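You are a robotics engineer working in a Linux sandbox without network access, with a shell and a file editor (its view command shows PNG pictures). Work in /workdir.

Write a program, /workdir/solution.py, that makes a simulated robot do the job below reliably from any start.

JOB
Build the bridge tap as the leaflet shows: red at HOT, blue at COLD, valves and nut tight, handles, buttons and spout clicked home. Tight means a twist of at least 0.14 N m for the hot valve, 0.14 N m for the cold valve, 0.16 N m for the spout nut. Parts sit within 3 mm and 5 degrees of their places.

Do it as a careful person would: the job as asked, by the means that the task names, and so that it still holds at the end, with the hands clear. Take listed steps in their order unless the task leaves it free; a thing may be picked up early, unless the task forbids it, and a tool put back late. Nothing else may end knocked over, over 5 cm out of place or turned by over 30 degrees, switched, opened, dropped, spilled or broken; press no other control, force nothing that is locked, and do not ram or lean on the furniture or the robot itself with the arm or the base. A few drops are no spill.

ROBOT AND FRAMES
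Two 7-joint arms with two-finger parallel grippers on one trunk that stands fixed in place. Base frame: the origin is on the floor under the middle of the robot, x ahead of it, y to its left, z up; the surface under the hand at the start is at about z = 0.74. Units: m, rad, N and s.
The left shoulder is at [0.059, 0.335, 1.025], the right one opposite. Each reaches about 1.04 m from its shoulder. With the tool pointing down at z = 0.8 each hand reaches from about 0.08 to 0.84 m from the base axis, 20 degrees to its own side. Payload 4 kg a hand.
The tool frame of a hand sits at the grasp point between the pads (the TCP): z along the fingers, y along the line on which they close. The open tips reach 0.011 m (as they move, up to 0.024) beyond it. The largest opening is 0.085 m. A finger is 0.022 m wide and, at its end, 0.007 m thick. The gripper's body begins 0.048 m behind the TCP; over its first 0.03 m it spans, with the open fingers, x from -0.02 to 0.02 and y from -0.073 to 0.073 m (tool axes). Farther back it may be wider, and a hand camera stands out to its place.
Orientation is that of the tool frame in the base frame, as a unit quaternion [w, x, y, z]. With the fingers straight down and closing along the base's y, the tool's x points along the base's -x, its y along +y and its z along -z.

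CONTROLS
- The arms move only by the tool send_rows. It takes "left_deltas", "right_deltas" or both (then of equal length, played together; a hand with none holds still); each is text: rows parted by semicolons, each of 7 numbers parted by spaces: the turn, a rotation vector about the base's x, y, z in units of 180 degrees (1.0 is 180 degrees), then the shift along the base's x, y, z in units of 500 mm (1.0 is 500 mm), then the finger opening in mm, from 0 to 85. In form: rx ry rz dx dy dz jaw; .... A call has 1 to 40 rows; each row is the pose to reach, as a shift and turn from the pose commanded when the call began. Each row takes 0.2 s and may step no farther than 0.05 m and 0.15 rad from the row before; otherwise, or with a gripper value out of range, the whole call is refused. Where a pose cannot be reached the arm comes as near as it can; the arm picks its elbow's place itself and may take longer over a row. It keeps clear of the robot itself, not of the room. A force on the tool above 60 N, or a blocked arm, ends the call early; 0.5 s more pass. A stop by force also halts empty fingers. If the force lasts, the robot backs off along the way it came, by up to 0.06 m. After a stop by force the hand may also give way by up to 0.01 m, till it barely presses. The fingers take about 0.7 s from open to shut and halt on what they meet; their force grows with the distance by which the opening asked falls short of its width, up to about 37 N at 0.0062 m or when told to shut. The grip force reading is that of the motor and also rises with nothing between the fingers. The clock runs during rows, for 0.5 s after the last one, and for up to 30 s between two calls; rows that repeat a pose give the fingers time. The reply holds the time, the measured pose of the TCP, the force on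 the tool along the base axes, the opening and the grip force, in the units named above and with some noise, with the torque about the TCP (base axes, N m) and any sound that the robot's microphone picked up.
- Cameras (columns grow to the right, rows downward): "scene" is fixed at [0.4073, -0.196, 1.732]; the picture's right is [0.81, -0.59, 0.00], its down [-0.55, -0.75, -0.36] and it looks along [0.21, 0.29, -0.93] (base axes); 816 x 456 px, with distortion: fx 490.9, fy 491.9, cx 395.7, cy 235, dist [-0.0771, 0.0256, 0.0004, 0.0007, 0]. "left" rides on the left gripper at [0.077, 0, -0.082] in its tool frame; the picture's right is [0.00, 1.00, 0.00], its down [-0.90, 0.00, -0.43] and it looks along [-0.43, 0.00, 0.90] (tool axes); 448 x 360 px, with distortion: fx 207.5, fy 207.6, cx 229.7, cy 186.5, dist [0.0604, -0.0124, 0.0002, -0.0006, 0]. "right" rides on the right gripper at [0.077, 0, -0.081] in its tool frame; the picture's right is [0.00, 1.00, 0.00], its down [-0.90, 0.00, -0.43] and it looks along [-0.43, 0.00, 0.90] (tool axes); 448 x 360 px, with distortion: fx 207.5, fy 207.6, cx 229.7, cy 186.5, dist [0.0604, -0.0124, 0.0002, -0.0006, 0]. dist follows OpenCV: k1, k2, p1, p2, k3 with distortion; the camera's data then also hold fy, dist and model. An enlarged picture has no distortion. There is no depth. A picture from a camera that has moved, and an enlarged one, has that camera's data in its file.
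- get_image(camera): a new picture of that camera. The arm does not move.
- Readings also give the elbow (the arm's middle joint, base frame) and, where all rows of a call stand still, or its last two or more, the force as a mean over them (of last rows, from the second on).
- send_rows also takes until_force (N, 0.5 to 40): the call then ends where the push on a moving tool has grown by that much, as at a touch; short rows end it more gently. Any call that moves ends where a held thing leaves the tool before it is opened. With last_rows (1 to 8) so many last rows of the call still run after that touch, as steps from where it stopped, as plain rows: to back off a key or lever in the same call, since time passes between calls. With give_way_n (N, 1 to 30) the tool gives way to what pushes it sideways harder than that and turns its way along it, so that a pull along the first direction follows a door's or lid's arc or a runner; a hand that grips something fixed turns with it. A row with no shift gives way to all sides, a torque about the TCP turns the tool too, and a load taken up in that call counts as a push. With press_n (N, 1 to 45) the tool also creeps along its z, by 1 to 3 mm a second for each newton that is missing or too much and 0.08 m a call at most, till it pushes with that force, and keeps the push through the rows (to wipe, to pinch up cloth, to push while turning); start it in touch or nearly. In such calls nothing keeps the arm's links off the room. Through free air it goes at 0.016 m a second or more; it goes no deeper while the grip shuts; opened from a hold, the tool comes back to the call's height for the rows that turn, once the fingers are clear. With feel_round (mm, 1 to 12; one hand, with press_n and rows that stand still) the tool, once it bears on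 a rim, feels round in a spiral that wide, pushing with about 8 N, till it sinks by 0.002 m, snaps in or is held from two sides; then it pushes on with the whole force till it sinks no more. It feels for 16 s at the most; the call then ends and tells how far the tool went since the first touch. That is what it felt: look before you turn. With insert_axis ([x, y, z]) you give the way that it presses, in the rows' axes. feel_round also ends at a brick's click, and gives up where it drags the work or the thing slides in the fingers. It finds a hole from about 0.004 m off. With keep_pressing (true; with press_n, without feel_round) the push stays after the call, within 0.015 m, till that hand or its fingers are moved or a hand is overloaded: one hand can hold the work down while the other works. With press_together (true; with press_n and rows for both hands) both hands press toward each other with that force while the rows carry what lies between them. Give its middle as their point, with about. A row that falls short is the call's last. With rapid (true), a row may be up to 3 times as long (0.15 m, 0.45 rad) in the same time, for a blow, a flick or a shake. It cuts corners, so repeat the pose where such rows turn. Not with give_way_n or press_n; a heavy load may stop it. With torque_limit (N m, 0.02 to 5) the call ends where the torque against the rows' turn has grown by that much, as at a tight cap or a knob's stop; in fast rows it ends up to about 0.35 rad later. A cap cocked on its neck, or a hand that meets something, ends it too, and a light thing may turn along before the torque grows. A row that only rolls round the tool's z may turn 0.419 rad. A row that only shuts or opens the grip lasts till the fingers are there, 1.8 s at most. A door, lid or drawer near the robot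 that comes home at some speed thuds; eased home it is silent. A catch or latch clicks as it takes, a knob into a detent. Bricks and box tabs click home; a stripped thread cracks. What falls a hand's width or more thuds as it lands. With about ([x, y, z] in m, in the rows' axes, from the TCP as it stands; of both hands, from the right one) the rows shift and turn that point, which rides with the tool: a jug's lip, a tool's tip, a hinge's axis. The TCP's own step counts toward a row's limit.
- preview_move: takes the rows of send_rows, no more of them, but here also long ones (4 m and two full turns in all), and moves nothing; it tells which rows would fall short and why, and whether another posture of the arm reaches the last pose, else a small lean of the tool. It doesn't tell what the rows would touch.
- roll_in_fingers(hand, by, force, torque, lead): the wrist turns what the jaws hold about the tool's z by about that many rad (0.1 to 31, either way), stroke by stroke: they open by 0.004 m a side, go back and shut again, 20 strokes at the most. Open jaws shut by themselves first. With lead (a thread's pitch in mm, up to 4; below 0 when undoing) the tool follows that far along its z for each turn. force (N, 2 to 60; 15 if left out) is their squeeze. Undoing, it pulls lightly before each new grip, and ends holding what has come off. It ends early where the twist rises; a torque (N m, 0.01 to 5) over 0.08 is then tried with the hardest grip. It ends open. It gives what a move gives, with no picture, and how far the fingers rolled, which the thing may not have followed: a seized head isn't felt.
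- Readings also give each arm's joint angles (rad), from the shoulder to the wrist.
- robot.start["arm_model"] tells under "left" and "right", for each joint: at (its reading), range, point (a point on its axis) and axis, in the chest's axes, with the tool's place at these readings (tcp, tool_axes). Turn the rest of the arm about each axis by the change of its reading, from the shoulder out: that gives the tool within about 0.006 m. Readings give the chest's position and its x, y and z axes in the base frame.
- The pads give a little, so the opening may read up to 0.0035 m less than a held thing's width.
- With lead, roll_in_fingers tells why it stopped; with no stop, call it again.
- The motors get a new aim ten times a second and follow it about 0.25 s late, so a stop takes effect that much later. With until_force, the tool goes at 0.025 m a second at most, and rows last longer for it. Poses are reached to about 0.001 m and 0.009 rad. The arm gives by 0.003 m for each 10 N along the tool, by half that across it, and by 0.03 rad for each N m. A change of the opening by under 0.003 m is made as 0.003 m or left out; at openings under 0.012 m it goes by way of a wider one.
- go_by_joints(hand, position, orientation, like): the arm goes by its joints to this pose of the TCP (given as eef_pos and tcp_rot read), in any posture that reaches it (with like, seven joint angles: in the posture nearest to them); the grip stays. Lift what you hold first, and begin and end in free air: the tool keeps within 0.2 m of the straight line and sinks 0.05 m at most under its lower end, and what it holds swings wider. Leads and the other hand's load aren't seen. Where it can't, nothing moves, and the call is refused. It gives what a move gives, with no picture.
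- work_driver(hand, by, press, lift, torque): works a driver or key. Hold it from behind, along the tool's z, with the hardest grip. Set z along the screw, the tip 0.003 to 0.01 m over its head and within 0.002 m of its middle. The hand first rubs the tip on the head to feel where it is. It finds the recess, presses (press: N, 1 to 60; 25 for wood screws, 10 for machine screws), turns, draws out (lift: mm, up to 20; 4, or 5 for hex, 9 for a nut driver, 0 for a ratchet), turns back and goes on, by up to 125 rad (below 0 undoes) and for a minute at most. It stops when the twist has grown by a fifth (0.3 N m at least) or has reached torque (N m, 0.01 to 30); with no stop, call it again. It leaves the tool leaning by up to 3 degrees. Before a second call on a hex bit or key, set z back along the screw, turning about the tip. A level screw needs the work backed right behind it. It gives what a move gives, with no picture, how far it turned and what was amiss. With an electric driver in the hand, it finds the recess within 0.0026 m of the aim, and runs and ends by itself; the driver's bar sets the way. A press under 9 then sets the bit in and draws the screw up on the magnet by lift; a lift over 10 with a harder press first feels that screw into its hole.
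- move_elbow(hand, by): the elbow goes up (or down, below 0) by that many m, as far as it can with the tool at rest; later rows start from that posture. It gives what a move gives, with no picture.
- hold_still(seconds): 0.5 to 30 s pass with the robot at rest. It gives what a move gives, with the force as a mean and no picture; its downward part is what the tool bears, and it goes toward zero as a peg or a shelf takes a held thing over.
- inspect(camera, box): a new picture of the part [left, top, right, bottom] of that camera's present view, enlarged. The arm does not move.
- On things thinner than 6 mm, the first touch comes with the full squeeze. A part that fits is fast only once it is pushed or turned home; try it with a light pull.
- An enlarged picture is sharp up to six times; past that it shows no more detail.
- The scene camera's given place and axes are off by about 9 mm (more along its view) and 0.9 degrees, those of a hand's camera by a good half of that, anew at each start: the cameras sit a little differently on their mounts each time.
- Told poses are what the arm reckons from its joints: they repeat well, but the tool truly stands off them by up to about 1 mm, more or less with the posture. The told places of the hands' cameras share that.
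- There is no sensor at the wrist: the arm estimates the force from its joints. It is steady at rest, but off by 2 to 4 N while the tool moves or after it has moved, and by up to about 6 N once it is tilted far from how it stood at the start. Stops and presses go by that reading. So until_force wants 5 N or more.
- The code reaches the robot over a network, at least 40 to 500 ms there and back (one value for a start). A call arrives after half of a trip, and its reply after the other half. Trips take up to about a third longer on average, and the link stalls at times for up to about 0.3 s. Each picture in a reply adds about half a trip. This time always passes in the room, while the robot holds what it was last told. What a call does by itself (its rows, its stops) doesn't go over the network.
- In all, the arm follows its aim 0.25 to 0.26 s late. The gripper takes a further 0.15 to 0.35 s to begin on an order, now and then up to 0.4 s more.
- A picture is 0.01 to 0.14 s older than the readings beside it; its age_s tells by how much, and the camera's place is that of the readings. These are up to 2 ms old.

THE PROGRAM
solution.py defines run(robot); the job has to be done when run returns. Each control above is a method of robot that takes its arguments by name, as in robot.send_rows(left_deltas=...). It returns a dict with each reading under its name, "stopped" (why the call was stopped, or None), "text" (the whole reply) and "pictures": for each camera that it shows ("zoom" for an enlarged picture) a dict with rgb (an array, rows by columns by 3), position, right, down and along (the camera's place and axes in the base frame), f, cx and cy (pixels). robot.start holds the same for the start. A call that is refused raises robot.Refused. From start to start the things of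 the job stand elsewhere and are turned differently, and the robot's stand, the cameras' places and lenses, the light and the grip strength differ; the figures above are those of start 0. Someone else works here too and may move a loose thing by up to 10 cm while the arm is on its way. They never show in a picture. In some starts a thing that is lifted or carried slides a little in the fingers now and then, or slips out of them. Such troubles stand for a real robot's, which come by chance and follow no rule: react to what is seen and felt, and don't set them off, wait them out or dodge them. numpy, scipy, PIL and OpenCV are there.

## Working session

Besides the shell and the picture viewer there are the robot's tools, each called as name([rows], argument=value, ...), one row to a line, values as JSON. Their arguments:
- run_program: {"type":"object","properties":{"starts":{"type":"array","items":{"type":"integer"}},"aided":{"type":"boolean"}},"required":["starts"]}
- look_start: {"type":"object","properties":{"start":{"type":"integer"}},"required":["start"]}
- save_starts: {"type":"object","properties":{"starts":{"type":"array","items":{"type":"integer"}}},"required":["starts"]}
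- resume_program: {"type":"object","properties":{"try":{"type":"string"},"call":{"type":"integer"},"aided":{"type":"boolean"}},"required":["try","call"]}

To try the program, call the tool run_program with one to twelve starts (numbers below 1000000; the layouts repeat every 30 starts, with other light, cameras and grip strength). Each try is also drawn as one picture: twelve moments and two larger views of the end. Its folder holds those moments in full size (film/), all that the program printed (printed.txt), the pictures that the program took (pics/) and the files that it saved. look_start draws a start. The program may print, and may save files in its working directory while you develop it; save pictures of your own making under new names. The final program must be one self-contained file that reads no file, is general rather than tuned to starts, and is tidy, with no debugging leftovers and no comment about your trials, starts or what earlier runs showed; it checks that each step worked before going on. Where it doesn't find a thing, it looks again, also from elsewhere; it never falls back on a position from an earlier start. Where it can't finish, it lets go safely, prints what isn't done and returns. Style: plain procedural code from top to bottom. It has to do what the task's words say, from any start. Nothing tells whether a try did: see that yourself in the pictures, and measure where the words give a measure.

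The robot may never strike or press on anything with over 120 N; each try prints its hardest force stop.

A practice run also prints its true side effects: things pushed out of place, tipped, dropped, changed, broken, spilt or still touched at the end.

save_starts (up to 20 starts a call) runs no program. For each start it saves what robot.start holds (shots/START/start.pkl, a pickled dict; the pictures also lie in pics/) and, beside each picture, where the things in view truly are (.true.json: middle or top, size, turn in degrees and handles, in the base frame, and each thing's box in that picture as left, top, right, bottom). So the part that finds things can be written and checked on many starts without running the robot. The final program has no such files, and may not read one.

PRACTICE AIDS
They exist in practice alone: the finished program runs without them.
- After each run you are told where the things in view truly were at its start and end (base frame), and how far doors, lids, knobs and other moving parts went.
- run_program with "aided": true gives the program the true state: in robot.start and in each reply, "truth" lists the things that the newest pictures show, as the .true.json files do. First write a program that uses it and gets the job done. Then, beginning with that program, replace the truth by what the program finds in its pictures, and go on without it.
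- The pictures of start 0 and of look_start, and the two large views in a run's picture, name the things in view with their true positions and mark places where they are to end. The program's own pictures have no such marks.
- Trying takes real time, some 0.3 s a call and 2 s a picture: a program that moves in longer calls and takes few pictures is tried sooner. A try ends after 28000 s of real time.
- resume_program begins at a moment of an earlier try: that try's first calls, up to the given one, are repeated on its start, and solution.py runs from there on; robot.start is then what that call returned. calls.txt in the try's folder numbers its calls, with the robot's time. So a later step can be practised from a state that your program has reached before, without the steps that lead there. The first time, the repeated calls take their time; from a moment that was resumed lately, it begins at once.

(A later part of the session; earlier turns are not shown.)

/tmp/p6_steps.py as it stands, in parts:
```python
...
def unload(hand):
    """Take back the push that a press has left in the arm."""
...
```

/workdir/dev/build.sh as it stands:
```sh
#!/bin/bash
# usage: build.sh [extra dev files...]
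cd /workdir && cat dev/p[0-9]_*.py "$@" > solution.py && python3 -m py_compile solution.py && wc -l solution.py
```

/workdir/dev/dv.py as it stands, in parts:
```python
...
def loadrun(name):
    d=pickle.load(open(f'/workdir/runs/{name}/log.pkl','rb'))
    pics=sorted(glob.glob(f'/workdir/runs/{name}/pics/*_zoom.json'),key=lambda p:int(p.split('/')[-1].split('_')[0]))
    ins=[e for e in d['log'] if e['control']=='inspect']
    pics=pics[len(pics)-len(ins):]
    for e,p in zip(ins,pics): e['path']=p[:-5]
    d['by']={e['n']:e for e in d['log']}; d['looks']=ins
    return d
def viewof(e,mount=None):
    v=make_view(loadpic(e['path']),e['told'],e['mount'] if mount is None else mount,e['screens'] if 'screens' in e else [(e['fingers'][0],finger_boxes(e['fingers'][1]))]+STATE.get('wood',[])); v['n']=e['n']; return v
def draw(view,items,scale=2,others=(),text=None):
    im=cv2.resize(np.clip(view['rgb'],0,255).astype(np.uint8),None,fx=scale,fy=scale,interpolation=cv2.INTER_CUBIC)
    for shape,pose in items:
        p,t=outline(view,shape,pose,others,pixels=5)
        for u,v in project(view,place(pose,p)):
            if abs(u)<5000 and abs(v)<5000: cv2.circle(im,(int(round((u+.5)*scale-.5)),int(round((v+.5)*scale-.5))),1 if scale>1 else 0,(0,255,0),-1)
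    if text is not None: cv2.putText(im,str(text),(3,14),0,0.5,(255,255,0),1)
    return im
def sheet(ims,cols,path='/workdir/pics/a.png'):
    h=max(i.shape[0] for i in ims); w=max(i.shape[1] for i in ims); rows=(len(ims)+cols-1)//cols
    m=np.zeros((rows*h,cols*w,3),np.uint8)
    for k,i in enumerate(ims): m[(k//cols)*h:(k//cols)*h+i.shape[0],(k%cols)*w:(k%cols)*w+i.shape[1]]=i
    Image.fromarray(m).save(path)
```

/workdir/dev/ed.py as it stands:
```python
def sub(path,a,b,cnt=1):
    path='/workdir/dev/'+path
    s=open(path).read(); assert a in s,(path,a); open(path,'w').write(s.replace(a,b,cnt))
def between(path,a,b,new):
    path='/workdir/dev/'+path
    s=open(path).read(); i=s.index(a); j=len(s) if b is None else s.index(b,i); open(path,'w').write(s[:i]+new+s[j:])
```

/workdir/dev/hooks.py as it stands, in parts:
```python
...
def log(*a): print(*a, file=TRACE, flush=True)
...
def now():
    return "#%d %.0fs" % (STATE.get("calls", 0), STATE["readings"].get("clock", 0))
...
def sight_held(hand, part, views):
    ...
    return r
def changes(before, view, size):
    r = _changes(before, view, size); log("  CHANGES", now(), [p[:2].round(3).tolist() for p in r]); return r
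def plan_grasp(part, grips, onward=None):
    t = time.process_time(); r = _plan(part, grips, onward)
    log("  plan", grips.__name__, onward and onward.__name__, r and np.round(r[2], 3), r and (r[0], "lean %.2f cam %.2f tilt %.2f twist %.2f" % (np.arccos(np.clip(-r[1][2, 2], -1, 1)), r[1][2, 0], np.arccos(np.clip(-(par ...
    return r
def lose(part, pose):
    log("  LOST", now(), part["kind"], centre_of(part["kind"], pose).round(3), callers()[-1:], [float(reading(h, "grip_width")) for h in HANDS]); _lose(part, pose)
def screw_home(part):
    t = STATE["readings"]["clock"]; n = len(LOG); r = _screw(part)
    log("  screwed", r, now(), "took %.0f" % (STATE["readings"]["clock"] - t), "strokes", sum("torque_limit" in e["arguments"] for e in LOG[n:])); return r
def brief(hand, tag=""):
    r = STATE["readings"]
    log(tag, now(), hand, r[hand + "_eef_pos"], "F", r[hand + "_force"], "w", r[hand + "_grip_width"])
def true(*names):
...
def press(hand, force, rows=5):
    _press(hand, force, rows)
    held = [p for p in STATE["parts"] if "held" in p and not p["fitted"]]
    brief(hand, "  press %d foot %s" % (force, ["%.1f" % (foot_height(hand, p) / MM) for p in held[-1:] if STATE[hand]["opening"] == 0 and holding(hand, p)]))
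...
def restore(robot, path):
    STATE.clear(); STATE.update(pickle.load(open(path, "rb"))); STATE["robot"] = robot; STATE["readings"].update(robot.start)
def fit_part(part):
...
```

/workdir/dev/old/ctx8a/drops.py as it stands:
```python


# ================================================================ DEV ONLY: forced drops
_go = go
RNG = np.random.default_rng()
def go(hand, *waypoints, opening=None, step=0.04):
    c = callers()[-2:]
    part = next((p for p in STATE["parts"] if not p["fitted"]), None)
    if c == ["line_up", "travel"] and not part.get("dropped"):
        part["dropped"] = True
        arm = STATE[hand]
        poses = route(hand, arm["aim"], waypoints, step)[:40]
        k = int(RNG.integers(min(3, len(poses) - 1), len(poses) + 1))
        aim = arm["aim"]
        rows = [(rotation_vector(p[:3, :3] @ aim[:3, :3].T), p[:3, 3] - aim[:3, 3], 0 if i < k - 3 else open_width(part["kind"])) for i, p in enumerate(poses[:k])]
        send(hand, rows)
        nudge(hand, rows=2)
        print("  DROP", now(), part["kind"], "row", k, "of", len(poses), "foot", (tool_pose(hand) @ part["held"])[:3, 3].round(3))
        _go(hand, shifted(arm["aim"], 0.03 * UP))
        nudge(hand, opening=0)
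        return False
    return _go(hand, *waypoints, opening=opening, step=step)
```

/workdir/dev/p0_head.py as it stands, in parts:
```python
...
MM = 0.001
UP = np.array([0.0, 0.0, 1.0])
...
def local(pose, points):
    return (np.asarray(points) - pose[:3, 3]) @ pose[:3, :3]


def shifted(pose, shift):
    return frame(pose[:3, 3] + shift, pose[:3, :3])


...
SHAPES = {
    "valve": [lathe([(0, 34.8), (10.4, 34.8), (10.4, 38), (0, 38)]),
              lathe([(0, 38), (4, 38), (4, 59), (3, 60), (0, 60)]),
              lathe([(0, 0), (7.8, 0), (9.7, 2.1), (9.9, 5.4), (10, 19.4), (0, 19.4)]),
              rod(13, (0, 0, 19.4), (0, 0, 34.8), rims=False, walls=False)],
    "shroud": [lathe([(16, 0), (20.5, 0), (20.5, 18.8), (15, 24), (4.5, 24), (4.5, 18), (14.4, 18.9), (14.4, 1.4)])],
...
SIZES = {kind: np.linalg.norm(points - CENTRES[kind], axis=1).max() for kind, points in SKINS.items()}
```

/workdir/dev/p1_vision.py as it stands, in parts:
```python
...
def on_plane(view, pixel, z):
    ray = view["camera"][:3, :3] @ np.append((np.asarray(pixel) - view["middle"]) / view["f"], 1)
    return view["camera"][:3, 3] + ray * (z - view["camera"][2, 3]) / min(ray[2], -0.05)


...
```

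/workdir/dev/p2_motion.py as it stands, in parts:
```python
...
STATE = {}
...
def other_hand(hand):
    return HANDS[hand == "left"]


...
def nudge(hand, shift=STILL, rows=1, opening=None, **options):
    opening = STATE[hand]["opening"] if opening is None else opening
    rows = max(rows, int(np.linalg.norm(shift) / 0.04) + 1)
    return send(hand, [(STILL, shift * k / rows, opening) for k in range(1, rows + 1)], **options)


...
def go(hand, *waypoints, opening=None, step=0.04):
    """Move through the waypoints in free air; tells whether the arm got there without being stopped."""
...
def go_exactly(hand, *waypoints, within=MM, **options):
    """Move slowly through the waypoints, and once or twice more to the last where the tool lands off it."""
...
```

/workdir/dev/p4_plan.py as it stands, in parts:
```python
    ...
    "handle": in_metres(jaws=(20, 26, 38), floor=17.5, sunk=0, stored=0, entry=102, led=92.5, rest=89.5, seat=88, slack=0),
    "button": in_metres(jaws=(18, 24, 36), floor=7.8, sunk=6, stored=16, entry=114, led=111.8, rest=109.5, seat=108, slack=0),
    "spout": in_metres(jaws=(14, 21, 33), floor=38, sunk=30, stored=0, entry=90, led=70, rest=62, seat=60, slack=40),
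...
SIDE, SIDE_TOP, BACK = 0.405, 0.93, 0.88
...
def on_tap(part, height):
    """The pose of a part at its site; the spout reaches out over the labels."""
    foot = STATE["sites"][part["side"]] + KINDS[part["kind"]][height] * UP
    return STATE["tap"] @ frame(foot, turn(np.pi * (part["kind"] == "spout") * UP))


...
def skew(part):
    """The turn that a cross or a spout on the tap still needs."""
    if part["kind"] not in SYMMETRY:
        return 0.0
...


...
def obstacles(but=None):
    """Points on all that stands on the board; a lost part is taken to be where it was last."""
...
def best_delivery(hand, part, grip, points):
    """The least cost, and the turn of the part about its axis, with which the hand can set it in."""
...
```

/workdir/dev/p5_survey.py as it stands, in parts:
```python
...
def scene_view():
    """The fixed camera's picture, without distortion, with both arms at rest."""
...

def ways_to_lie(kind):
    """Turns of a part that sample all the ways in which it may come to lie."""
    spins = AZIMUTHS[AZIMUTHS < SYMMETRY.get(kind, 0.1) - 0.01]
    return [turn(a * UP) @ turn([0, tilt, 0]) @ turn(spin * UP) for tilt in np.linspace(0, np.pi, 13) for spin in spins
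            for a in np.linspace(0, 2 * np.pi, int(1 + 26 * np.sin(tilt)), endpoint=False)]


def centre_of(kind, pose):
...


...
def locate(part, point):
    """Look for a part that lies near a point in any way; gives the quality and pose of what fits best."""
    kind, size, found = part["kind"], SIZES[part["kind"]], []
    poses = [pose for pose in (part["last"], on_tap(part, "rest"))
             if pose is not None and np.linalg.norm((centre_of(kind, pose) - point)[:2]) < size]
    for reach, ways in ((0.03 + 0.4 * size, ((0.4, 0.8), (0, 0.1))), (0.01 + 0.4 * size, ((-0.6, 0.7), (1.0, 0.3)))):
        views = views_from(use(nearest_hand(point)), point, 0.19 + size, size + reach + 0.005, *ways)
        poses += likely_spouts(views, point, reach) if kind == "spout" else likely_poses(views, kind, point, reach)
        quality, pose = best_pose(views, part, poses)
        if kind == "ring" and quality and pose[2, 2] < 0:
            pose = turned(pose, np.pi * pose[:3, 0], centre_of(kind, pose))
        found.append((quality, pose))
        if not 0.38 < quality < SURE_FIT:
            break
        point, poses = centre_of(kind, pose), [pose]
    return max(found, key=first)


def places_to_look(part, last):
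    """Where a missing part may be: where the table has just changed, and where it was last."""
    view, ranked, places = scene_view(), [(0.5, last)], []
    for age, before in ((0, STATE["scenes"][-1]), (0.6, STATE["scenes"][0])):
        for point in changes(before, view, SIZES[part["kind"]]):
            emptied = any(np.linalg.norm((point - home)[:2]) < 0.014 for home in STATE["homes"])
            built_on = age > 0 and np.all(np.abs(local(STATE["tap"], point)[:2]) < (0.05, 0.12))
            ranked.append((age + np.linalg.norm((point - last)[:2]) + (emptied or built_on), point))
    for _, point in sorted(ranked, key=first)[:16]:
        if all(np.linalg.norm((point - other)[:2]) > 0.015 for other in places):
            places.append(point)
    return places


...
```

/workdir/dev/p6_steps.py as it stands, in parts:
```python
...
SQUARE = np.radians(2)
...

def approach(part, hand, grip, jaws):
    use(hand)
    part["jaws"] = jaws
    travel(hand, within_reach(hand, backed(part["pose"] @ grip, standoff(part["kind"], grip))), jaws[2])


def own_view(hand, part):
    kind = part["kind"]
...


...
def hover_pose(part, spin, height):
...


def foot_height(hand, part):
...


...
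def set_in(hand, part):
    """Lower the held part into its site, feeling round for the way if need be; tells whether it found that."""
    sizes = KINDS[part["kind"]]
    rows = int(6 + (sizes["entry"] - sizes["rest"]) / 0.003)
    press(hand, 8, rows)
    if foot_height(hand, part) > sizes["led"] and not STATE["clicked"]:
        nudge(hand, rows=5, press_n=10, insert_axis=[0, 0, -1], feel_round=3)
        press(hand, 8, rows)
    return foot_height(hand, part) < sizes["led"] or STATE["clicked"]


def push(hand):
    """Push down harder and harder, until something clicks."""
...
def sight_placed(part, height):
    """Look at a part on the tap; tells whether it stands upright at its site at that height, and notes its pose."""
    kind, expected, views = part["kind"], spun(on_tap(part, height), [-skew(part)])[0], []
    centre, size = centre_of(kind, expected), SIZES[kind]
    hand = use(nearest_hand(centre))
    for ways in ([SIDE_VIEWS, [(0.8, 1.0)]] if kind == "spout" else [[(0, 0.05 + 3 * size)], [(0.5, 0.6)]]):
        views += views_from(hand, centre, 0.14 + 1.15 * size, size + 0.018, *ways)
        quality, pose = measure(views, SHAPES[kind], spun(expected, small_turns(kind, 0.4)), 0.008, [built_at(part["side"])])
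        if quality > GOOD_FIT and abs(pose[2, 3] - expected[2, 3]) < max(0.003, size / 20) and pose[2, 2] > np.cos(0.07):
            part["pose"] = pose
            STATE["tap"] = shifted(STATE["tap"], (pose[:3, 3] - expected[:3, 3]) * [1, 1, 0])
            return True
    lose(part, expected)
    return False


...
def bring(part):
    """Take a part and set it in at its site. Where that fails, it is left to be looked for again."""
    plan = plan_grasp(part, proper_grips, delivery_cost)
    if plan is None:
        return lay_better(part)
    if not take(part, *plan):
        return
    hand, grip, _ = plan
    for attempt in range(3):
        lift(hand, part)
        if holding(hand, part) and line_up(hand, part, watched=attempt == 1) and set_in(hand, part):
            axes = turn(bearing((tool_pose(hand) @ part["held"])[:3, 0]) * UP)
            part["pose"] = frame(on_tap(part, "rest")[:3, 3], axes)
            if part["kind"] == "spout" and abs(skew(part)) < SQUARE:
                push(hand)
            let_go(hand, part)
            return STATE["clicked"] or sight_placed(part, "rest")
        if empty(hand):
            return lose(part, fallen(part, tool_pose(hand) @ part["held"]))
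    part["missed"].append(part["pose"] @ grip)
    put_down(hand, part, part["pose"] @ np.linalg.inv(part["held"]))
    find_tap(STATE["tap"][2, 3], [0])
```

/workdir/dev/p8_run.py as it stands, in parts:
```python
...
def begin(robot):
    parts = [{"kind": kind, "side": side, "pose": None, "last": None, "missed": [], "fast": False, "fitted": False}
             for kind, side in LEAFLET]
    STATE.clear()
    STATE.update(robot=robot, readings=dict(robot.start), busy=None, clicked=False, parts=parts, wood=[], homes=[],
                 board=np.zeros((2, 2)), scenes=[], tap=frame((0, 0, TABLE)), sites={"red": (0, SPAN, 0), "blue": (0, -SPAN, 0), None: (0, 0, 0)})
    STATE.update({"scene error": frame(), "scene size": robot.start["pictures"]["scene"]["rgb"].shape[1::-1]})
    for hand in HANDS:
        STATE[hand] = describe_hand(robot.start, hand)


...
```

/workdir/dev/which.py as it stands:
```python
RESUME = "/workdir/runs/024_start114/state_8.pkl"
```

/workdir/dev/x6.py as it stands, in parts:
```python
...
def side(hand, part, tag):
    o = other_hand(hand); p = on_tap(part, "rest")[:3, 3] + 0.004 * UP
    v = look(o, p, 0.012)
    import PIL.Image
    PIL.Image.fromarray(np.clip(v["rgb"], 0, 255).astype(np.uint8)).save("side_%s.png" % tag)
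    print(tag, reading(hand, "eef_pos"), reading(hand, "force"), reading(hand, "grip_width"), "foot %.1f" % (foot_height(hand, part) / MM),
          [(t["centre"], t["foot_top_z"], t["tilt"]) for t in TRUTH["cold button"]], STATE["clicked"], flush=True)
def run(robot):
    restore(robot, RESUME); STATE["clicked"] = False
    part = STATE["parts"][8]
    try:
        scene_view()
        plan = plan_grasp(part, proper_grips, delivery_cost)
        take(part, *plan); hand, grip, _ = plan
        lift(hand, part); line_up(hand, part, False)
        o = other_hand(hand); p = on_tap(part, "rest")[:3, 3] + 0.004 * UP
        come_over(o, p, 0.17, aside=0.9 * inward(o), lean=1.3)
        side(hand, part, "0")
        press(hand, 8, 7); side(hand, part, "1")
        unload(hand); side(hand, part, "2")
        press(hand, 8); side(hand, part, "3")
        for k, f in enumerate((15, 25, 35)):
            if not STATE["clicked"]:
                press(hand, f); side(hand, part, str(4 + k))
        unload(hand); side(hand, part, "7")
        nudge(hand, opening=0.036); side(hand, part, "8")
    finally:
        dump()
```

```bash
cd /workdir; python3 - <<'E'
import sys; sys.path.insert(0,'dev')
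from ed import *
between('p5_survey.py','def changes(','def ways_to_lie','''def changes(before, view, size):
    """The strength and place of each spot where the fixed camera's view has changed by more than a slight shift."""
    height = STATE["tap"][2, 3] + 0.012
    blur = 0.4 * size * view["f"] / (view["camera"][2, 3] - height)
    near, change = np.ones((3, 3)), 0
    for a, b in itertools.permutations((before["image"], view["image"])):
        change += np.linalg.norm(a - np.clip(a, (cv2.erode(b, near) + b) / 2, (cv2.dilate(b, near) + b) / 2), axis=-1)
    change = cv2.GaussianBlur(np.clip(change - 3 * np.median(change), 0, 3), (0, 0), blur)
    peaks = np.argwhere((change == cv2.dilate(change, np.ones((7, 7)))) & (change > 0.1))
    found = [(change[row, column], on_plane(view, (column, row), height)) for row, column in peaks]
    return [(strength, point) for strength, point in found if 0.28 < point[0] < BACK + 0.02 and abs(point[1]) < SIDE]


''')
sub('p5_survey.py','''    poses = [pose for pose in (part["last"], on_tap(part, "rest"))
             if pose is not None and np.linalg.norm((centre_of(kind, pose) - point)[:2]) < size]''','''    poses = [pose for pose in (part["last"], part["origin"], on_tap(part, "rest"))
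             if pose is not None and np.linalg.norm((centre_of(kind, pose) - point)[:2]) < size]''')
sub('p5_survey.py','''    return max(found, key=first)


def places_to_look''','''    return np.mean([quality for quality, _ in found]), max(found, key=first)[1]


def places_to_look''')
between('p5_survey.py','def places_to_look','    for _, point in sorted(ranked','''def places_to_look(part, last):
    """Where a missing part may be: where the table has just changed, where it was last, and where it was taken."""
    view, ranked, places = scene_view(), [(0.35, last)], []
    if part["origin"] is not None:
        ranked.append((0.36, centre_of(part["kind"], part["origin"])))
    for age, before in ((0, STATE["scenes"][-1]), (0.6, STATE["scenes"][0])):
        for strength, point in changes(before, view, SIZES[part["kind"]]):
            emptied = any(np.linalg.norm((point - home)[:2]) < 0.014 for home in STATE["homes"])
            built_on = age > 0 and np.all(np.abs(local(STATE["tap"], point)[:2]) < (0.05, 0.12))
            faint = 0.15 * np.log(3 / strength)
            ranked.append((age + faint + np.linalg.norm((point - last)[:2]) + (emptied or built_on), point))
''')
sub('p6_steps.py','''    approach(part, hand, grip, jaws)
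    found_twice''','''    approach(part, hand, grip, jaws)
    part["origin"] = part["pose"]
    found_twice''')
sub('p8_run.py','"last": None, ','"last": None, "origin": None, ')
sub('p4_plan.py','led=111.8','led=110.7')
sub('p6_steps.py','''    if foot_height(hand, part) > sizes["led"] and not STATE["clicked"]:''','''    if foot_height(hand, part) > sizes["led"] - 0.8 * MM and not STATE["clicked"]:''')
sub('p6_steps.py','''if part["kind"] == "spout" and abs(skew(part)) < SQUARE:
                push(hand)
            let_go''','''if part["kind"] in ("button", "spout") and abs(skew(part)) < SQUARE:
                push(hand)
            let_go''')
sub('p6_steps.py','max(0.003, size / 20)','max(0.0023, size / 20)')
sub('hooks.py','''log("  CHANGES", now(), [p[:2].round(3).tolist() for p in r])''','''log("  CHANGES", now(), [[*p[:2].round(3).tolist(), round(float(s), 1)] for s, p in sorted(r, key=first, reverse=True)[:8]])''')
sub('hooks.py','''STATE["readings"].update(robot.start)''','''STATE["readings"].update(robot.start); [p.setdefault("origin", None) for p in STATE["parts"]]''')
between('x6.py','        o = other_hand(hand); p = on_tap(part, "rest")[:3, 3] + 0.004 * UP\n        come_over','    finally:','''        rng = np.random.default_rng(); top = STATE[hand]["aim"].copy()
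        for k in range(10):
            off = np.append(rng.normal(size=2) * 0.4 * MM, 0)
            go_exactly(hand, shifted(top, off), within=0.7 * MM)
            t = STATE["readings"]["clock"]; press(hand, 8, 7); a = foot_height(hand, part) / MM; b = c = None; r = {}
            if a > 109.9:
                r = nudge(hand, rows=5, press_n=10, insert_axis=[0, 0, -1], feel_round=3); b = round(foot_height(hand, part) / MM, 1)
                press(hand, 8, 7); c = round(foot_height(hand, part) / MM, 1)
            print(k, (off * 1e3).round(1), round(a, 1), b, c, STATE["clicked"], "%.0fs" % (STATE["readings"]["clock"] - t), r.get("stopped"), flush=True)
            if STATE["clicked"]: break
            unload(hand); go(hand, shifted(STATE[hand]["aim"], 0.009 * UP), step=0.005)
            sight_held(hand, part, own_view(hand, part))
            top = hover_pose(part, best_delivery(hand, part, np.linalg.inv(part["held"]), obstacles(part))[1], 0.003)
''')
E
dev/build.sh dev/hooks.py dev/x6.py dev/which.py
```

```text
1929 solution.py
```

resume_program(try="024_start114", call=331, aided=true)

```text
start 114: the program ran to its end; ended at 829 s after 19 calls; force stops 0; side effects: mt cold button is still touched; picture: runs/026_start114/film.png
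truly, at the start (base frame, m): valve shroud middle [0.595, 0.27, 0.763], turned -90.0 degrees; valve shroud middle [0.675, 0.27, 0.763], turned -90.0 degrees; bearing ring middle [0.755, 0.27, 0.755], turned -90.0 degrees; hot valve middle [0.66, 0.18, 0.783], turned -90.0 degrees; hot handle middle [0.595, -0.28, 0.764], turned -90.0 degrees; hot button middle [0.765, 0.18, 0.775], turned -90.0 degrees; cold valve middle [0.595, 0.18, 0.783], turned -90.0 degrees; cold handle middle [0.695, -0.28, 0.764], turned -70.0 degrees; cold button middle [0.715, 0.18, 0.775], turned -90.0 degrees; spout nut middle [0.57, -0.185, 0.759], turned -90.0 degrees; swivel spout middle [0.82, -0.074, 0.828], turned 180.0 degrees; tap body middle [0.665, 0.0, 0.792], turned -90.0 degrees
truly, at the end (base frame, m): valve shroud middle [0.666, -0.075, 0.825], turned -120.0 degrees; valve shroud middle [0.666, 0.075, 0.825], turned -120.0 degrees; bearing ring middle [0.666, 0.0, 0.821], turned -120.0 degrees; hot handle middle [0.666, 0.075, 0.852], turned -90.0 degrees; hot button middle [0.765, 0.18, 0.775], turned -90.0 degrees; cold handle middle [0.665, -0.075, 0.852], turned -90.0 degrees; cold button middle [0.665, -0.075, 0.867], turned -134.0 degrees; spout nut middle [0.665, 0.0, 0.833], turned -74.0 degrees; swivel spout middle [0.821, -0.074, 0.828], turned 179.0 degrees; tap body middle [0.665, 0.0, 0.792], turned -90.0 degrees; tap board middle [0.685, 0.0, 0.761], turned -90.0 degrees; tap leaflet middle [0.982, 0.001, 0.873], turned -88.0 degrees
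0 [-0.4 -0.8  0. ] 112.1 107.1 107.0 True 8s stopped in row 5 (left hand): it sank and bears again, or is held from two sides; the commanded pose is now the measured one
```

```bash
cd /workdir; dev/build.sh dev/hooks.py dev/drops.py
```

```text
1932 solution.py
```

run_program(starts=[120,121,122,123,124,125], aided=true)

```text
start 120: the program ran to its end; ended at 1573 s after 784 calls; force stops 0; side effects: none; picture: runs/027_start120/film.png
truly, at the start (base frame, m): valve shroud middle [0.595, 0.27, 0.763], turned -90.0 degrees; valve shroud middle [0.675, 0.27, 0.763], turned -90.0 degrees; bearing ring middle [0.755, 0.27, 0.755], turned -90.0 degrees; hot valve middle [0.66, 0.18, 0.783], turned -90.0 degrees; hot handle middle [0.595, -0.28, 0.764], turned -90.0 degrees; hot button middle [0.765, 0.18, 0.775], turned -90.0 degrees; cold valve middle [0.595, 0.18, 0.783], turned -90.0 degrees; cold handle middle [0.695, -0.28, 0.764], turned -70.0 degrees; cold button middle [0.715, 0.18, 0.775], turned -90.0 degrees; spout nut middle [0.57, -0.185, 0.759], turned -90.0 degrees; swivel spout middle [0.82, -0.074, 0.828], turned 180.0 degrees; tap body middle [0.665, 0.0, 0.792], turned -90.0 degrees; tap board middle [0.685, 0.0, 0.761], turned -90.0 degrees
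truly, at the end (base frame, m): valve shroud middle [0.666, -0.076, 0.825], turned -173.0 degrees; valve shroud middle [0.665, 0.075, 0.825], turned -109.0 degrees; bearing ring middle [0.666, -0.001, 0.821], turned -7.0 degrees; hot valve middle [0.665, 0.075, 0.823], turned 45.0 degrees; hot handle middle [0.665, 0.075, 0.852], turned 2.0 degrees; hot button middle [0.665, 0.075, 0.867], turned -136.0 degrees; cold valve middle [0.665, -0.075, 0.823], turned -163.0 degrees; cold handle middle [0.665, -0.075, 0.852], turned -89.0 degrees; cold button middle [0.665, -0.075, 0.867], turned -48.0 degrees; spout nut middle [0.665, 0.0, 0.833], turned -70.0 degrees; swivel spout middle [0.678, -0.032, 0.778], turned -84.0 degrees
FAILED spout #783 1558s
END #784 1572s ++++++++++-

start 121: the program ran to its end; ended at 3061 s after 1199 calls; force stops 0; side effects: none; picture: runs/027_start121/film.png
truly, at the start (base frame, m): valve shroud middle [0.595, 0.27, 0.763], turned -90.0 degrees; valve shroud middle [0.675, 0.27, 0.763], turned -90.0 degrees; bearing ring middle [0.755, 0.27, 0.755], turned -90.0 degrees; hot valve middle [0.66, 0.18, 0.783], turned -90.0 degrees; hot handle middle [0.595, -0.28, 0.764], turned -90.0 degrees; hot button middle [0.765, 0.18, 0.775], turned -90.0 degrees; cold valve middle [0.595, 0.18, 0.783], turned -90.0 degrees; cold handle middle [0.695, -0.28, 0.764], turned -70.0 degrees; cold button middle [0.715, 0.18, 0.775], turned -90.0 degrees; spout nut middle [0.57, -0.185, 0.759], turned -90.0 degrees; swivel spout middle [0.82, -0.073, 0.828], turned 180.0 degrees; tap body middle [0.665, 0.0, 0.792], turned -90.0 degrees; tap board middle [0.685, 0.0, 0.761], turned -90.0 degrees
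truly, at the end (base frame, m): valve shroud middle [0.666, 0.075, 0.825], turned -118.0 degrees; valve shroud middle [0.666, -0.076, 0.825], turned -52.0 degrees; bearing ring middle [0.665, 0.0, 0.821], turned -158.0 degrees; hot valve middle [0.665, 0.075, 0.823], turned -89.0 degrees; hot handle middle [0.665, 0.075, 0.852], turned -90.0 degrees; hot button middle [0.665, 0.075, 0.867], turned -147.0 degrees; cold valve middle [0.665, -0.075, 0.823], turned -48.0 degrees; cold handle middle [0.665, -0.075, 0.852], turned -89.0 degrees; cold button middle [0.665, -0.075, 0.867], turned 143.0 degrees; spout nut middle [0.665, 0.0, 0.833], turned -49.0 degrees; swivel spout middle [0.676, 0.001, 0.794], turned -89.0 degrees
FAILED spout #1198 3053s
END #1199 3061s ++++++++++-

start 122: the program ran to its end; ended at 1889 s after 815 calls; force stops 0; side effects: none; picture: runs/027_start122/film.png
truly, at the start (base frame, m): valve shroud middle [0.595, 0.27, 0.763], turned -90.0 degrees; valve shroud middle [0.675, 0.27, 0.763], turned -90.0 degrees; bearing ring middle [0.755, 0.27, 0.755], turned -90.0 degrees; hot valve middle [0.66, 0.18, 0.783], turned -90.0 degrees; hot handle middle [0.595, -0.28, 0.764], turned -90.0 degrees; hot button middle [0.765, 0.18, 0.775], turned -90.0 degrees; cold valve middle [0.595, 0.18, 0.783], turned -90.0 degrees; cold handle middle [0.695, -0.28, 0.764], turned -70.0 degrees; cold button middle [0.715, 0.18, 0.775], turned -90.0 degrees; spout nut middle [0.57, -0.185, 0.759], turned -90.0 degrees; swivel spout middle [0.82, -0.073, 0.828], turned 180.0 degrees; tap body middle [0.665, 0.0, 0.792], turned -90.0 degrees
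truly, at the end (base frame, m): valve shroud middle [0.666, -0.075, 0.825], turned -106.0 degrees; valve shroud middle [0.666, 0.074, 0.825], turned -117.0 degrees; bearing ring middle [0.665, 0.0, 0.821], turned -165.0 degrees; hot valve middle [0.666, 0.074, 0.823], turned 153.0 degrees; hot handle middle [0.666, 0.074, 0.852], turned -90.0 degrees; hot button middle [0.666, 0.074, 0.867], turned -113.0 degrees; cold valve middle [0.665, -0.076, 0.823], turned -113.0 degrees; cold handle middle [0.665, -0.076, 0.852], turned -89.0 degrees; cold button middle [0.183, -0.114, 0.057], turned -174.0 degrees; spout nut middle [0.665, -0.001, 0.833], turned -104.0 degrees; swivel spout middle [0.612, 0.007, 0.889], turned -99.0 degrees
FAILED button #708 1656s
END #815 1889s ++++++++-++

start 123: the program ran to its end; ended at 2172 s after 1003 calls; force stops 0; side effects: none; picture: runs/027_start123/film.png
truly, at the start (base frame, m): valve shroud middle [0.595, 0.27, 0.763], turned -90.0 degrees; valve shroud middle [0.675, 0.27, 0.763], turned -90.0 degrees; bearing ring middle [0.755, 0.27, 0.755], turned -90.0 degrees; hot valve middle [0.66, 0.18, 0.783], turned -90.0 degrees; hot handle middle [0.595, -0.28, 0.764], turned -90.0 degrees; hot button middle [0.765, 0.18, 0.775], turned -90.0 degrees; cold valve middle [0.595, 0.18, 0.783], turned -90.0 degrees; cold handle middle [0.695, -0.28, 0.764], turned -70.0 degrees; cold button middle [0.715, 0.18, 0.775], turned -90.0 degrees; spout nut middle [0.57, -0.185, 0.759], turned -90.0 degrees; swivel spout middle [0.82, -0.074, 0.828], turned 180.0 degrees; tap body middle [0.665, 0.0, 0.792], turned -90.0 degrees; tap board middle [0.685, 0.0, 0.761], turned -90.0 degrees
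truly, at the end (base frame, m): valve shroud middle [0.666, 0.074, 0.825], turned -118.0 degrees; valve shroud middle [0.666, -0.075, 0.825], turned -111.0 degrees; bearing ring middle [0.711, 0.178, 0.777], turned -105.0 degrees; hot valve middle [0.666, 0.075, 0.823], turned -92.0 degrees; hot handle middle [0.666, 0.075, 0.852], turned -91.0 degrees; hot button middle [0.666, 0.075, 0.867], turned -115.0 degrees; cold valve middle [0.666, -0.075, 0.823], turned -165.0 degrees; cold handle middle [0.666, -0.075, 0.852], turned 0.0 degrees; cold button middle [0.715, 0.18, 0.775], turned -91.0 degrees; spout nut middle [0.57, -0.185, 0.759], turned -90.0 degrees; swivel spout middle [0.821, -0.074, 0.828], turned 179.0 degrees
FAILED ring #605 1240s
FAILED button #962 2103s
END #1003 2172s ++++--++-+-

start 124: the program ran to its end; ended at 1760 s after 778 calls; force stops 0; side effects: none; picture: runs/027_start124/film.png
truly, at the start (base frame, m): valve shroud middle [0.595, 0.27, 0.763], turned -90.0 degrees; valve shroud middle [0.675, 0.27, 0.763], turned -90.0 degrees; bearing ring middle [0.755, 0.27, 0.755], turned -90.0 degrees; hot valve middle [0.66, 0.18, 0.783], turned -90.0 degrees; hot handle middle [0.595, -0.28, 0.764], turned -90.0 degrees; hot button middle [0.765, 0.18, 0.775], turned -90.0 degrees; cold valve middle [0.595, 0.18, 0.783], turned -90.0 degrees; cold handle middle [0.695, -0.28, 0.764], turned -70.0 degrees; cold button middle [0.715, 0.18, 0.775], turned -90.0 degrees; spout nut middle [0.57, -0.185, 0.759], turned -90.0 degrees; swivel spout middle [0.82, -0.074, 0.828], turned 180.0 degrees; tap body middle [0.665, 0.0, 0.792], turned -90.0 degrees; tap board middle [0.685, 0.0, 0.761], turned -90.0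 degrees
truly, at the end (base frame, m): valve shroud middle [0.665, -0.076, 0.825], turned 141.0 degrees; valve shroud middle [0.665, 0.075, 0.825], turned -41.0 degrees; bearing ring middle [0.665, -0.001, 0.821], turned -113.0 degrees; hot valve middle [0.665, 0.075, 0.823], turned -89.0 degrees; hot handle middle [0.665, 0.075, 0.852], turned -91.0 degrees; hot button middle [0.665, 0.075, 0.867], turned -127.0 degrees; cold valve middle [0.665, -0.075, 0.823], turned -50.0 degrees; cold handle middle [0.665, -0.075, 0.852], turned -91.0 degrees; cold button middle [0.865, 0.019, 0.751], turned 74.0 degrees; spout nut middle [0.665, 0.0, 0.833], turned 38.0 degrees; swivel spout middle [0.924, -0.05, 0.791], turned 0.0 degrees
FAILED button #616 1405s
FAILED spout #777 1750s
END #778 1760s ++++++++-+-

start 125: the program ran to its end; ended at 1423 s after 661 calls; force stops 0; side effects: none; picture: runs/027_start125/film.png
truly, at the start (base frame, m): valve shroud middle [0.595, 0.27, 0.763], turned -90.0 degrees; valve shroud middle [0.675, 0.27, 0.763], turned -90.0 degrees; bearing ring middle [0.755, 0.27, 0.755], turned -90.0 degrees; hot valve middle [0.66, 0.18, 0.783], turned -90.0 degrees; hot handle middle [0.595, -0.28, 0.764], turned -90.0 degrees; hot button middle [0.765, 0.18, 0.775], turned -90.0 degrees; cold valve middle [0.595, 0.18, 0.783], turned -90.0 degrees; cold handle middle [0.695, -0.28, 0.764], turned -70.0 degrees; cold button middle [0.715, 0.18, 0.775], turned -90.0 degrees; spout nut middle [0.57, -0.185, 0.759], turned -90.0 degrees; swivel spout middle [0.82, -0.074, 0.828], turned 180.0 degrees; tap body middle [0.665, 0.0, 0.792], turned -90.0 degrees
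truly, at the end (base frame, m): valve shroud middle [0.665, -0.076, 0.825], turned -78.0 degrees; valve shroud middle [0.665, 0.074, 0.825], turned -112.0 degrees; bearing ring middle [0.666, -0.001, 0.821], turned -161.0 degrees; hot valve middle [0.666, 0.074, 0.823], turned -91.0 degrees; hot handle middle [0.666, 0.074, 0.852], turned -90.0 degrees; hot button middle [0.666, 0.074, 0.867], turned 137.0 degrees; cold valve middle [0.665, -0.076, 0.823], turned -55.0 degrees; cold handle middle [0.665, -0.076, 0.852], turned -86.0 degrees; cold button middle [0.665, -0.076, 0.867], turned -46.0 degrees; spout nut middle [0.666, -0.001, 0.833], turned -46.0 degrees; swivel spout middle [0.611, 0.0, 0.889], turned -90.0 degrees
END #661 1423s +++++++++++
```

```bash
cd /workdir; ls runs | tail -8; python3 dev/tr.py 027_start120,027_start121,027_start122,027_start124 10 2500; python3 dev/tr.py 027_start123 4,8 2500; python3 dev/tr.py 027_start124 8 1500
```

```text
025_start114
026_start114
027_start120
027_start121
027_start122
027_start123
027_start124
027_start125
120 10 spout None: P(r l0.80 c0.72 t0.81 w-0.01) look#642.90T[.821 -.074 .828 t2] DROP LOST#649:bring b.86 FOUND#657 P(l l0.80 c-0.72 t0.37 w-0.27) look#660.79T[.675 -.009 .785 t61] held.00 held.00 held.00 !#687 bring, put_down stopped: "stopped in row 9 (left hand): the force on t LOST#687:put_down find_tap.72 b.73 FOUND#703 P- PINCH(l l0.97 c-0.82 t0.30 w-0.27) look#705.74T[.676 -.019 .779 t72] rel90 LOST#709:put_down b.73 FOUND#719 P- PINCH- LOST#719:lay_better b.74 FOUND#727 P- PINCH- LOST#727:lay_better b.74 FOUND#735 P- PINCH- LOST#735:lay_better b.75 FOUND#743 P- PINCH- LOST#743:lay_better b.80 FOUND#751 P- PINCH- LOST#751:lay_better b.75 FOUND#759 P- PINCH- LOST#759:lay_better b.77 FOUND#767 P- PINCH-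 LOST#767:lay_better b.75 FOUND#775 P- PINCH- LOST#775:lay_better b.76 FOUND#783 P- PINCH- LOST#783:lay_better FAILED
121 10 spout None: P(r l0.80 c0.72 t0.83 w-0.01) look#681.83T[.821 -.074 .828 t2] DROP LOST#688:bring b.76 FOUND#696 P(l l0.50 c-0.48 t0.20 w-0.22) look#699.90T[.673 .003 .795 t40] held.45 held.42 held.42 LOST#726:put_down find_tap.75 b.77 FOUND#742 P(l l0.50 c-0.48 t0.22 w-0.23) look#744.83T[.673 .003 .795 t40] held.46 held.48 held.46 LOST#771:put_down find_tap.74 b.79 FOUND#787 P(l l0.50 c-0.48 t0.22 w-0.24) look#789.87T[.674 .003 .795 t40] held.47 held.47 held.46 LOST#816:put_down find_tap.72 b.79 FOUND#832 P(l l0.50 c-0.48 t0.23 w-0.23) look#834.85T[.674 .002 .795 t40] held.44 held.47 held.46 LOST#861:put_down find_tap.74 b.80 FOUND#877 P(l l0.50 c-0.48 t0.23 w-0.23) look#879.85T[.675 .002 .795 t40] held.48 held.45 held.46 LOST#906:put_down find_tap.73 b.81 FOUND#922 P(l l0.50 c-0.48 t0.24 w-0.23) look#924.82T[.675 .002 .794 t41] held.45 held.47 held.47 LOST#952:put_down find_tap.73 b.44 b.50 no b.73 FOUND#976 P(l l0.50 c-0.48 t0.24 w-0.22) look#978.81T[.676 .002 .795 t40] held.47 held.45 held.44 LOST#1005:put_down find_tap.75 b.79 FOUND#1021 P(l l0.50 c-0.48 t0.24 w-0.23) look#1023.83T[.676 .002 .794 t41] held.46 held.47 held.44 LOST#1050:put_down find_tap.74 b.43 b.46 no b.75 FOUND#1074 P(l l0.50 c-0.48 t0.26 w-0.23) look#1076.82T[.676 .001 .794 t41] held.46 held.44 held.44 LOST#1102:put_down find_tap.72 b.77 FOUND#1118 P(l l0.50 c-0.48 t0.25 w-0.23) look#1120.80T[.676 .001 .794 t41] held.44 held.46 held.42 LOST#1145:put_down find_tap.72 b.80 FOUND#1161 P(l l0.50 c-0.48 t0.25 w-0.24) look#1163.81T[.676 .001 .794 t41] held.46 held.46 held.45 LOST#1190:put_down find_tap.74 FAILED
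122 10 spout None: P(r l0.80 c0.72 t0.81 w-0.00) look#755.77T[.821 -.074 .828 t2] DROP LOST#762:bring b.48 b.64 FOUND#774 b.44 b.42 no b.34 no P(l l0.80 c-0.72 t0.75 w0.02) look#790.78T[.85 .077 .761 t90] held.51 SLID [-0.8 -0.4 1.5] [3.4 0.8 2.7] site.70 p8(63.3) p15(63.2) p25(62.9) !#806 press, press heard: snap p35(62.1) placed.83
124 10 spout None: P(r l0.80 c0.72 t0.81 w-0.01) look#670.76T[.821 -.074 .828 t2] DROP LOST#677:bring b.37 no b.64 b.73 FOUND#693 P- PINCH- LOST#693:lay_better b.73 FOUND#701 P- PINCH- LOST#701:lay_better b.74 FOUND#709 P- PINCH- LOST#709:lay_better b.73 FOUND#717 P- PINCH- LOST#717:lay_better b.73 FOUND#725 P- PINCH- LOST#725:lay_better b.71 b.70 FOUND#737 P- PINCH- LOST#737:lay_better b.72 FOUND#745 P- PINCH- LOST#745:lay_better b.73 FOUND#753 P- PINCH- LOST#753:lay_better b.74 FOUND#761 P- PINCH- LOST#761:lay_better b.72 FOUND#769 P- PINCH- LOST#769:lay_better b.72 FOUND#777 P- PINCH- LOST#777:lay_better FAILED
123 4 ring None: P(l l0.00 c0.00 t0.00 w0.09) look#410.94T[.755 .27 .755 t0] DROP LOST#417:bring b.48 no b.15 no b.43 b.44 no b.50 b.57 FOUND#449 P(l l0.60 c0.56 t0.53 w0.12) look#453.03T[.713 .181 .777 t0] LOST#453:take b.47 b.42 no b.46 b.31 no b.44 b.47 no b.43 b.41 no b.46 b.32 no b.49 b.44 no b.06 no b.12 no b.07 no b.07 no b.47 b.24 no b.55 b.30 no b.37 no b.46 b.46 no FAILED
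123 8 button blue: P(l l0.12 c0.12 t0.12 w0.49) look#712.96T[.715 .18 .775 t0] LOST#717:take b.32 no b.35 no b.38 b.27 no b.34 no b.35 no b.36 no b.18 no b.19 no b.06 no b.17 no b.38 b.33 no b.18 no b.98 FOUND#783 P(l l0.12 c0.12 t0.12 w-0.85) look#785.96T[.715 .18 .775 t0] LOST#790:take b.93 FOUND#798 P(l l0.12 c0.12 t0.12 w0.86) look#800.89T[.715 .18 .775 t0] LOST#805:take b.96 FOUND#813 P(l l0.12 c0.12 t0.12 w-1.23) look#815.93T[.715 .18 .775 t0] LOST#820:take b.86 FOUND#828 P(l l0.12 c0.12 t0.12 w1.47) look#830.97T[.715 .18 .775 t0] LOST#835:take b.89 FOUND#843 P(l l0.12 c0.12 t0.13 w1.80) look#845.97T[.715 .18 .775 t0] LOST#850:take b.86 FOUND#858 P(l l0.12 c0.12 t0.14 w-0.18) look#860.88T[.715 .18 .775 t0] !#865 close_on, let_go stopped: stopped in row 2 (left hand): the held thing LOST#865:take b.34 no b.73 FOUND#877 P(l l0.12 c0.12 t0.07 w2.18) look#879.99T[.715 .18 .775 t0] LOST#884:take b.31 no b.35 no b.97 FOUND#900 P(l l0.18 c0.18 t0.18 w-1.61) look#902.99T[.715 .18 .775 t0] LOST#907:take b.35 no b.38 no b.97 FOUND#923 P(l l0.18 c0.18 t0.18 w-2.01) look#927.99T[.715 .18 .775 t0] LOST#932:take b.93 FOUND#940 P(l l0.12 c0.12 t0.11 w-2.54) look#942.94T[.715 .18 .775 t0] LOST#947:take b.91 FOUND#955 P(l l0.12 c0.12 t0.13 w0.19) look#957.88T[.715 .18 .775 t0] !#962 close_on, let_go stopped: stopped in row 2 (left hand): the held thing LOST#962:take FAILED
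124 8 button blue: P(l l0.12 c0.12 t0.12 w0.50) look#485.96T[.715 .18 .775 t0] DROP LOST#492:bring b.68 b.62 FOUND#504 P- PINCH- LOST#504:lay_better b.68 b.54 FOUND#516 P- PINCH- LOST#516:lay_better b.73 FOUND#524 P- PINCH- LOST#524:lay_better b.67 b.59 FOUND#536 P- PINCH- LOST#536:lay_better b.71 b.68 FOUND#548 P- PINCH- LOST#548:lay_better b.70 b.54 FOUND#560 P- PINCH- LOST#560:lay_better b.68 b.55 FOUND#572 P- PINCH- LOST#572:lay_better b.70 b.64 FOUND#584 P- PINCH- LOST#584:lay_better b.72 FOUND#592 P- PINCH- LOST#592:lay_better b.68 b.60 FOUND#604 P- PINCH- LOST#604:lay_better b.69 b.57 FOUND#616 P- PINCH- LOST#616:lay_better FAILED
```

```bash
cd /workdir; grep -h "sight_held.*spout" runs/024_start*/trace.txt runs/027_start12[025]/trace.txt | cut -c1-170; grep -h "sight_held.*spout" runs/027_start121/trace.txt | head -3 | cut -c1-170; cat > dev/t19.py <<'E'
"""show the views whose fits have a tag: run:call,call (last 2 views up to each call)"""
exec(open('/workdir/dev/dv.py').read())
ims=[]
for a in sys.argv[1:]:
    s,ns=a.split(':'); d=loadrun(s)
    for n in map(int,ns.split(',')):
        for e in [x for x in d['looks'] if x['n']<=n and 'fits' in x][-2:]:
            v=viewof(e); f=[x for x in e['fits'] if x[1] in SHAPES and x[1]!='boss'][:1]
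            ims.append(draw(v,[(SHAPES[k],p) for t,k,q,p in f],1,text='%s #%d %s'%(s[-3:],e['n'],f and '%s %.2f'%(f[0][0],f[0][2]))))
sheet(ims,4)
E
```

```text
  sight_held1  #453 860s spout  q 0.77 [666.3  -1.7 899.7] tilt 0>0 yaw -179.3 | [0.611, -0.002, 0.976] 0.898 y-90.0 t0
  sight_held1  #412 718s spout  q 0.76 [664.3  -0.5 897.2] tilt 0>-0 yaw 179.9 | [0.61, -0.001, 0.975] 0.897 y-90.0 t0
  sight_held1  #386 741s spout  q 0.75 [665.6   1.6 899.2] tilt 0>-0 yaw -178.9 | [0.611, 0.0, 0.976] 0.898 y-89.0 t0
  sight_held1  #398 822s spout  q 0.82 [664.8  -2.5 898.1] tilt 1>109 yaw -177.0 | [0.611, -0.003, 0.975] 0.897 y-87.0 t1
  sight_held1  #429 758s spout  q 0.76 [664.   -2.1 898.6] tilt 0>0 yaw 179.2 | [0.61, -0.001, 0.974] 0.896 y-90.0 t0
  sight_held1  #399 810s spout  q 0.78 [666.1   1.1 897.8] tilt 0>0 yaw 180.0 | [0.612, 0.001, 0.975] 0.897 y-90.0 t0
  sight_held1  #414 782s spout  q 0.83 [663.3  -3.3 896. ] tilt 2>111 yaw -178.2 | [0.61, -0.002, 0.973] 0.894 y-88.0 t2
  sight_held1  #463 838s spout  q 0.73 [666.2   1.4 896.4] tilt 0>-0 yaw -179.9 | [0.612, 0.001, 0.974] 0.896 y-90.0 t0
  sight_held1  #500 1156s spout  q 0.75 [665.5   0.2 896.4] tilt 0>0 yaw -174.7 | [0.611, -0.004, 0.974] 0.896 y-85.0 t1
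  sight_held1  #398 833s spout  q 0.74 [665.1  -0.8 897.8] tilt 1>115 yaw -170.8 | [0.611, -0.008, 0.975] 0.896 y-81.0 t2
  sight_held1  #460 844s spout  q 0.81 [663.5  -3.7 899.1] tilt 1>-0 yaw -179.5 | [0.61, -0.003, 0.976] 0.898 y-89.0 t0
  sight_held8  #670 1280s spout  q 0.00 [664.3  -0.3 897.2] tilt 0>0 yaw 105.0 | [0.682, 0.059, 0.931] 0.832 y160.0 t45
  sight_held8  #677 1289s spout  q 0.00 [664.3   0.1 897. ] tilt 0>-0 yaw 105.0 | [0.682, 0.059, 0.932] 0.833 y160.0 t45
  sight_held8  #684 1299s spout  q 0.00 [664.8  -0.  896.9] tilt 0>0 yaw 104.9 | [0.682, 0.059, 0.932] 0.832 y160.0 t45
  sight_held8  #800 1847s spout  q 0.51 [664.   -1.3 896.2] tilt 1>-0 yaw 175.4 | [0.612, 0.011, 0.973] 0.895 y-103.0 t0
  sight_held1  #647 1393s spout  q 0.81 [664.9  -1.6 896.4] tilt 0>-0 yaw 179.4 | [0.611, -0.001, 0.974] 0.896 y-91.0 t0
  sight_held8  #709 1840s spout  q 0.45 [665.1   2.  896. ] tilt 2>-62 yaw 93.6 | [0.664, 0.055, 0.973] 0.895 y-177.0 t1
  sight_held8  #716 1861s spout  q 0.42 [666.1   0.8 897.9] tilt 1>-64 yaw 93.5 | [0.664, 0.055, 0.974] 0.896 y-177.0 t0
  sight_held8  #723 1883s spout  q 0.42 [665.5   2.4 896.2] tilt 1>-83 yaw 92.7 | [0.664, 0.056, 0.974] 0.896 y-177.0 t0
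```

```bash
cd /workdir; python3 dev/t19.py 027_start120:660,670 027_start121:699,709 027_start122:790,800
```

```text
(no output)
```

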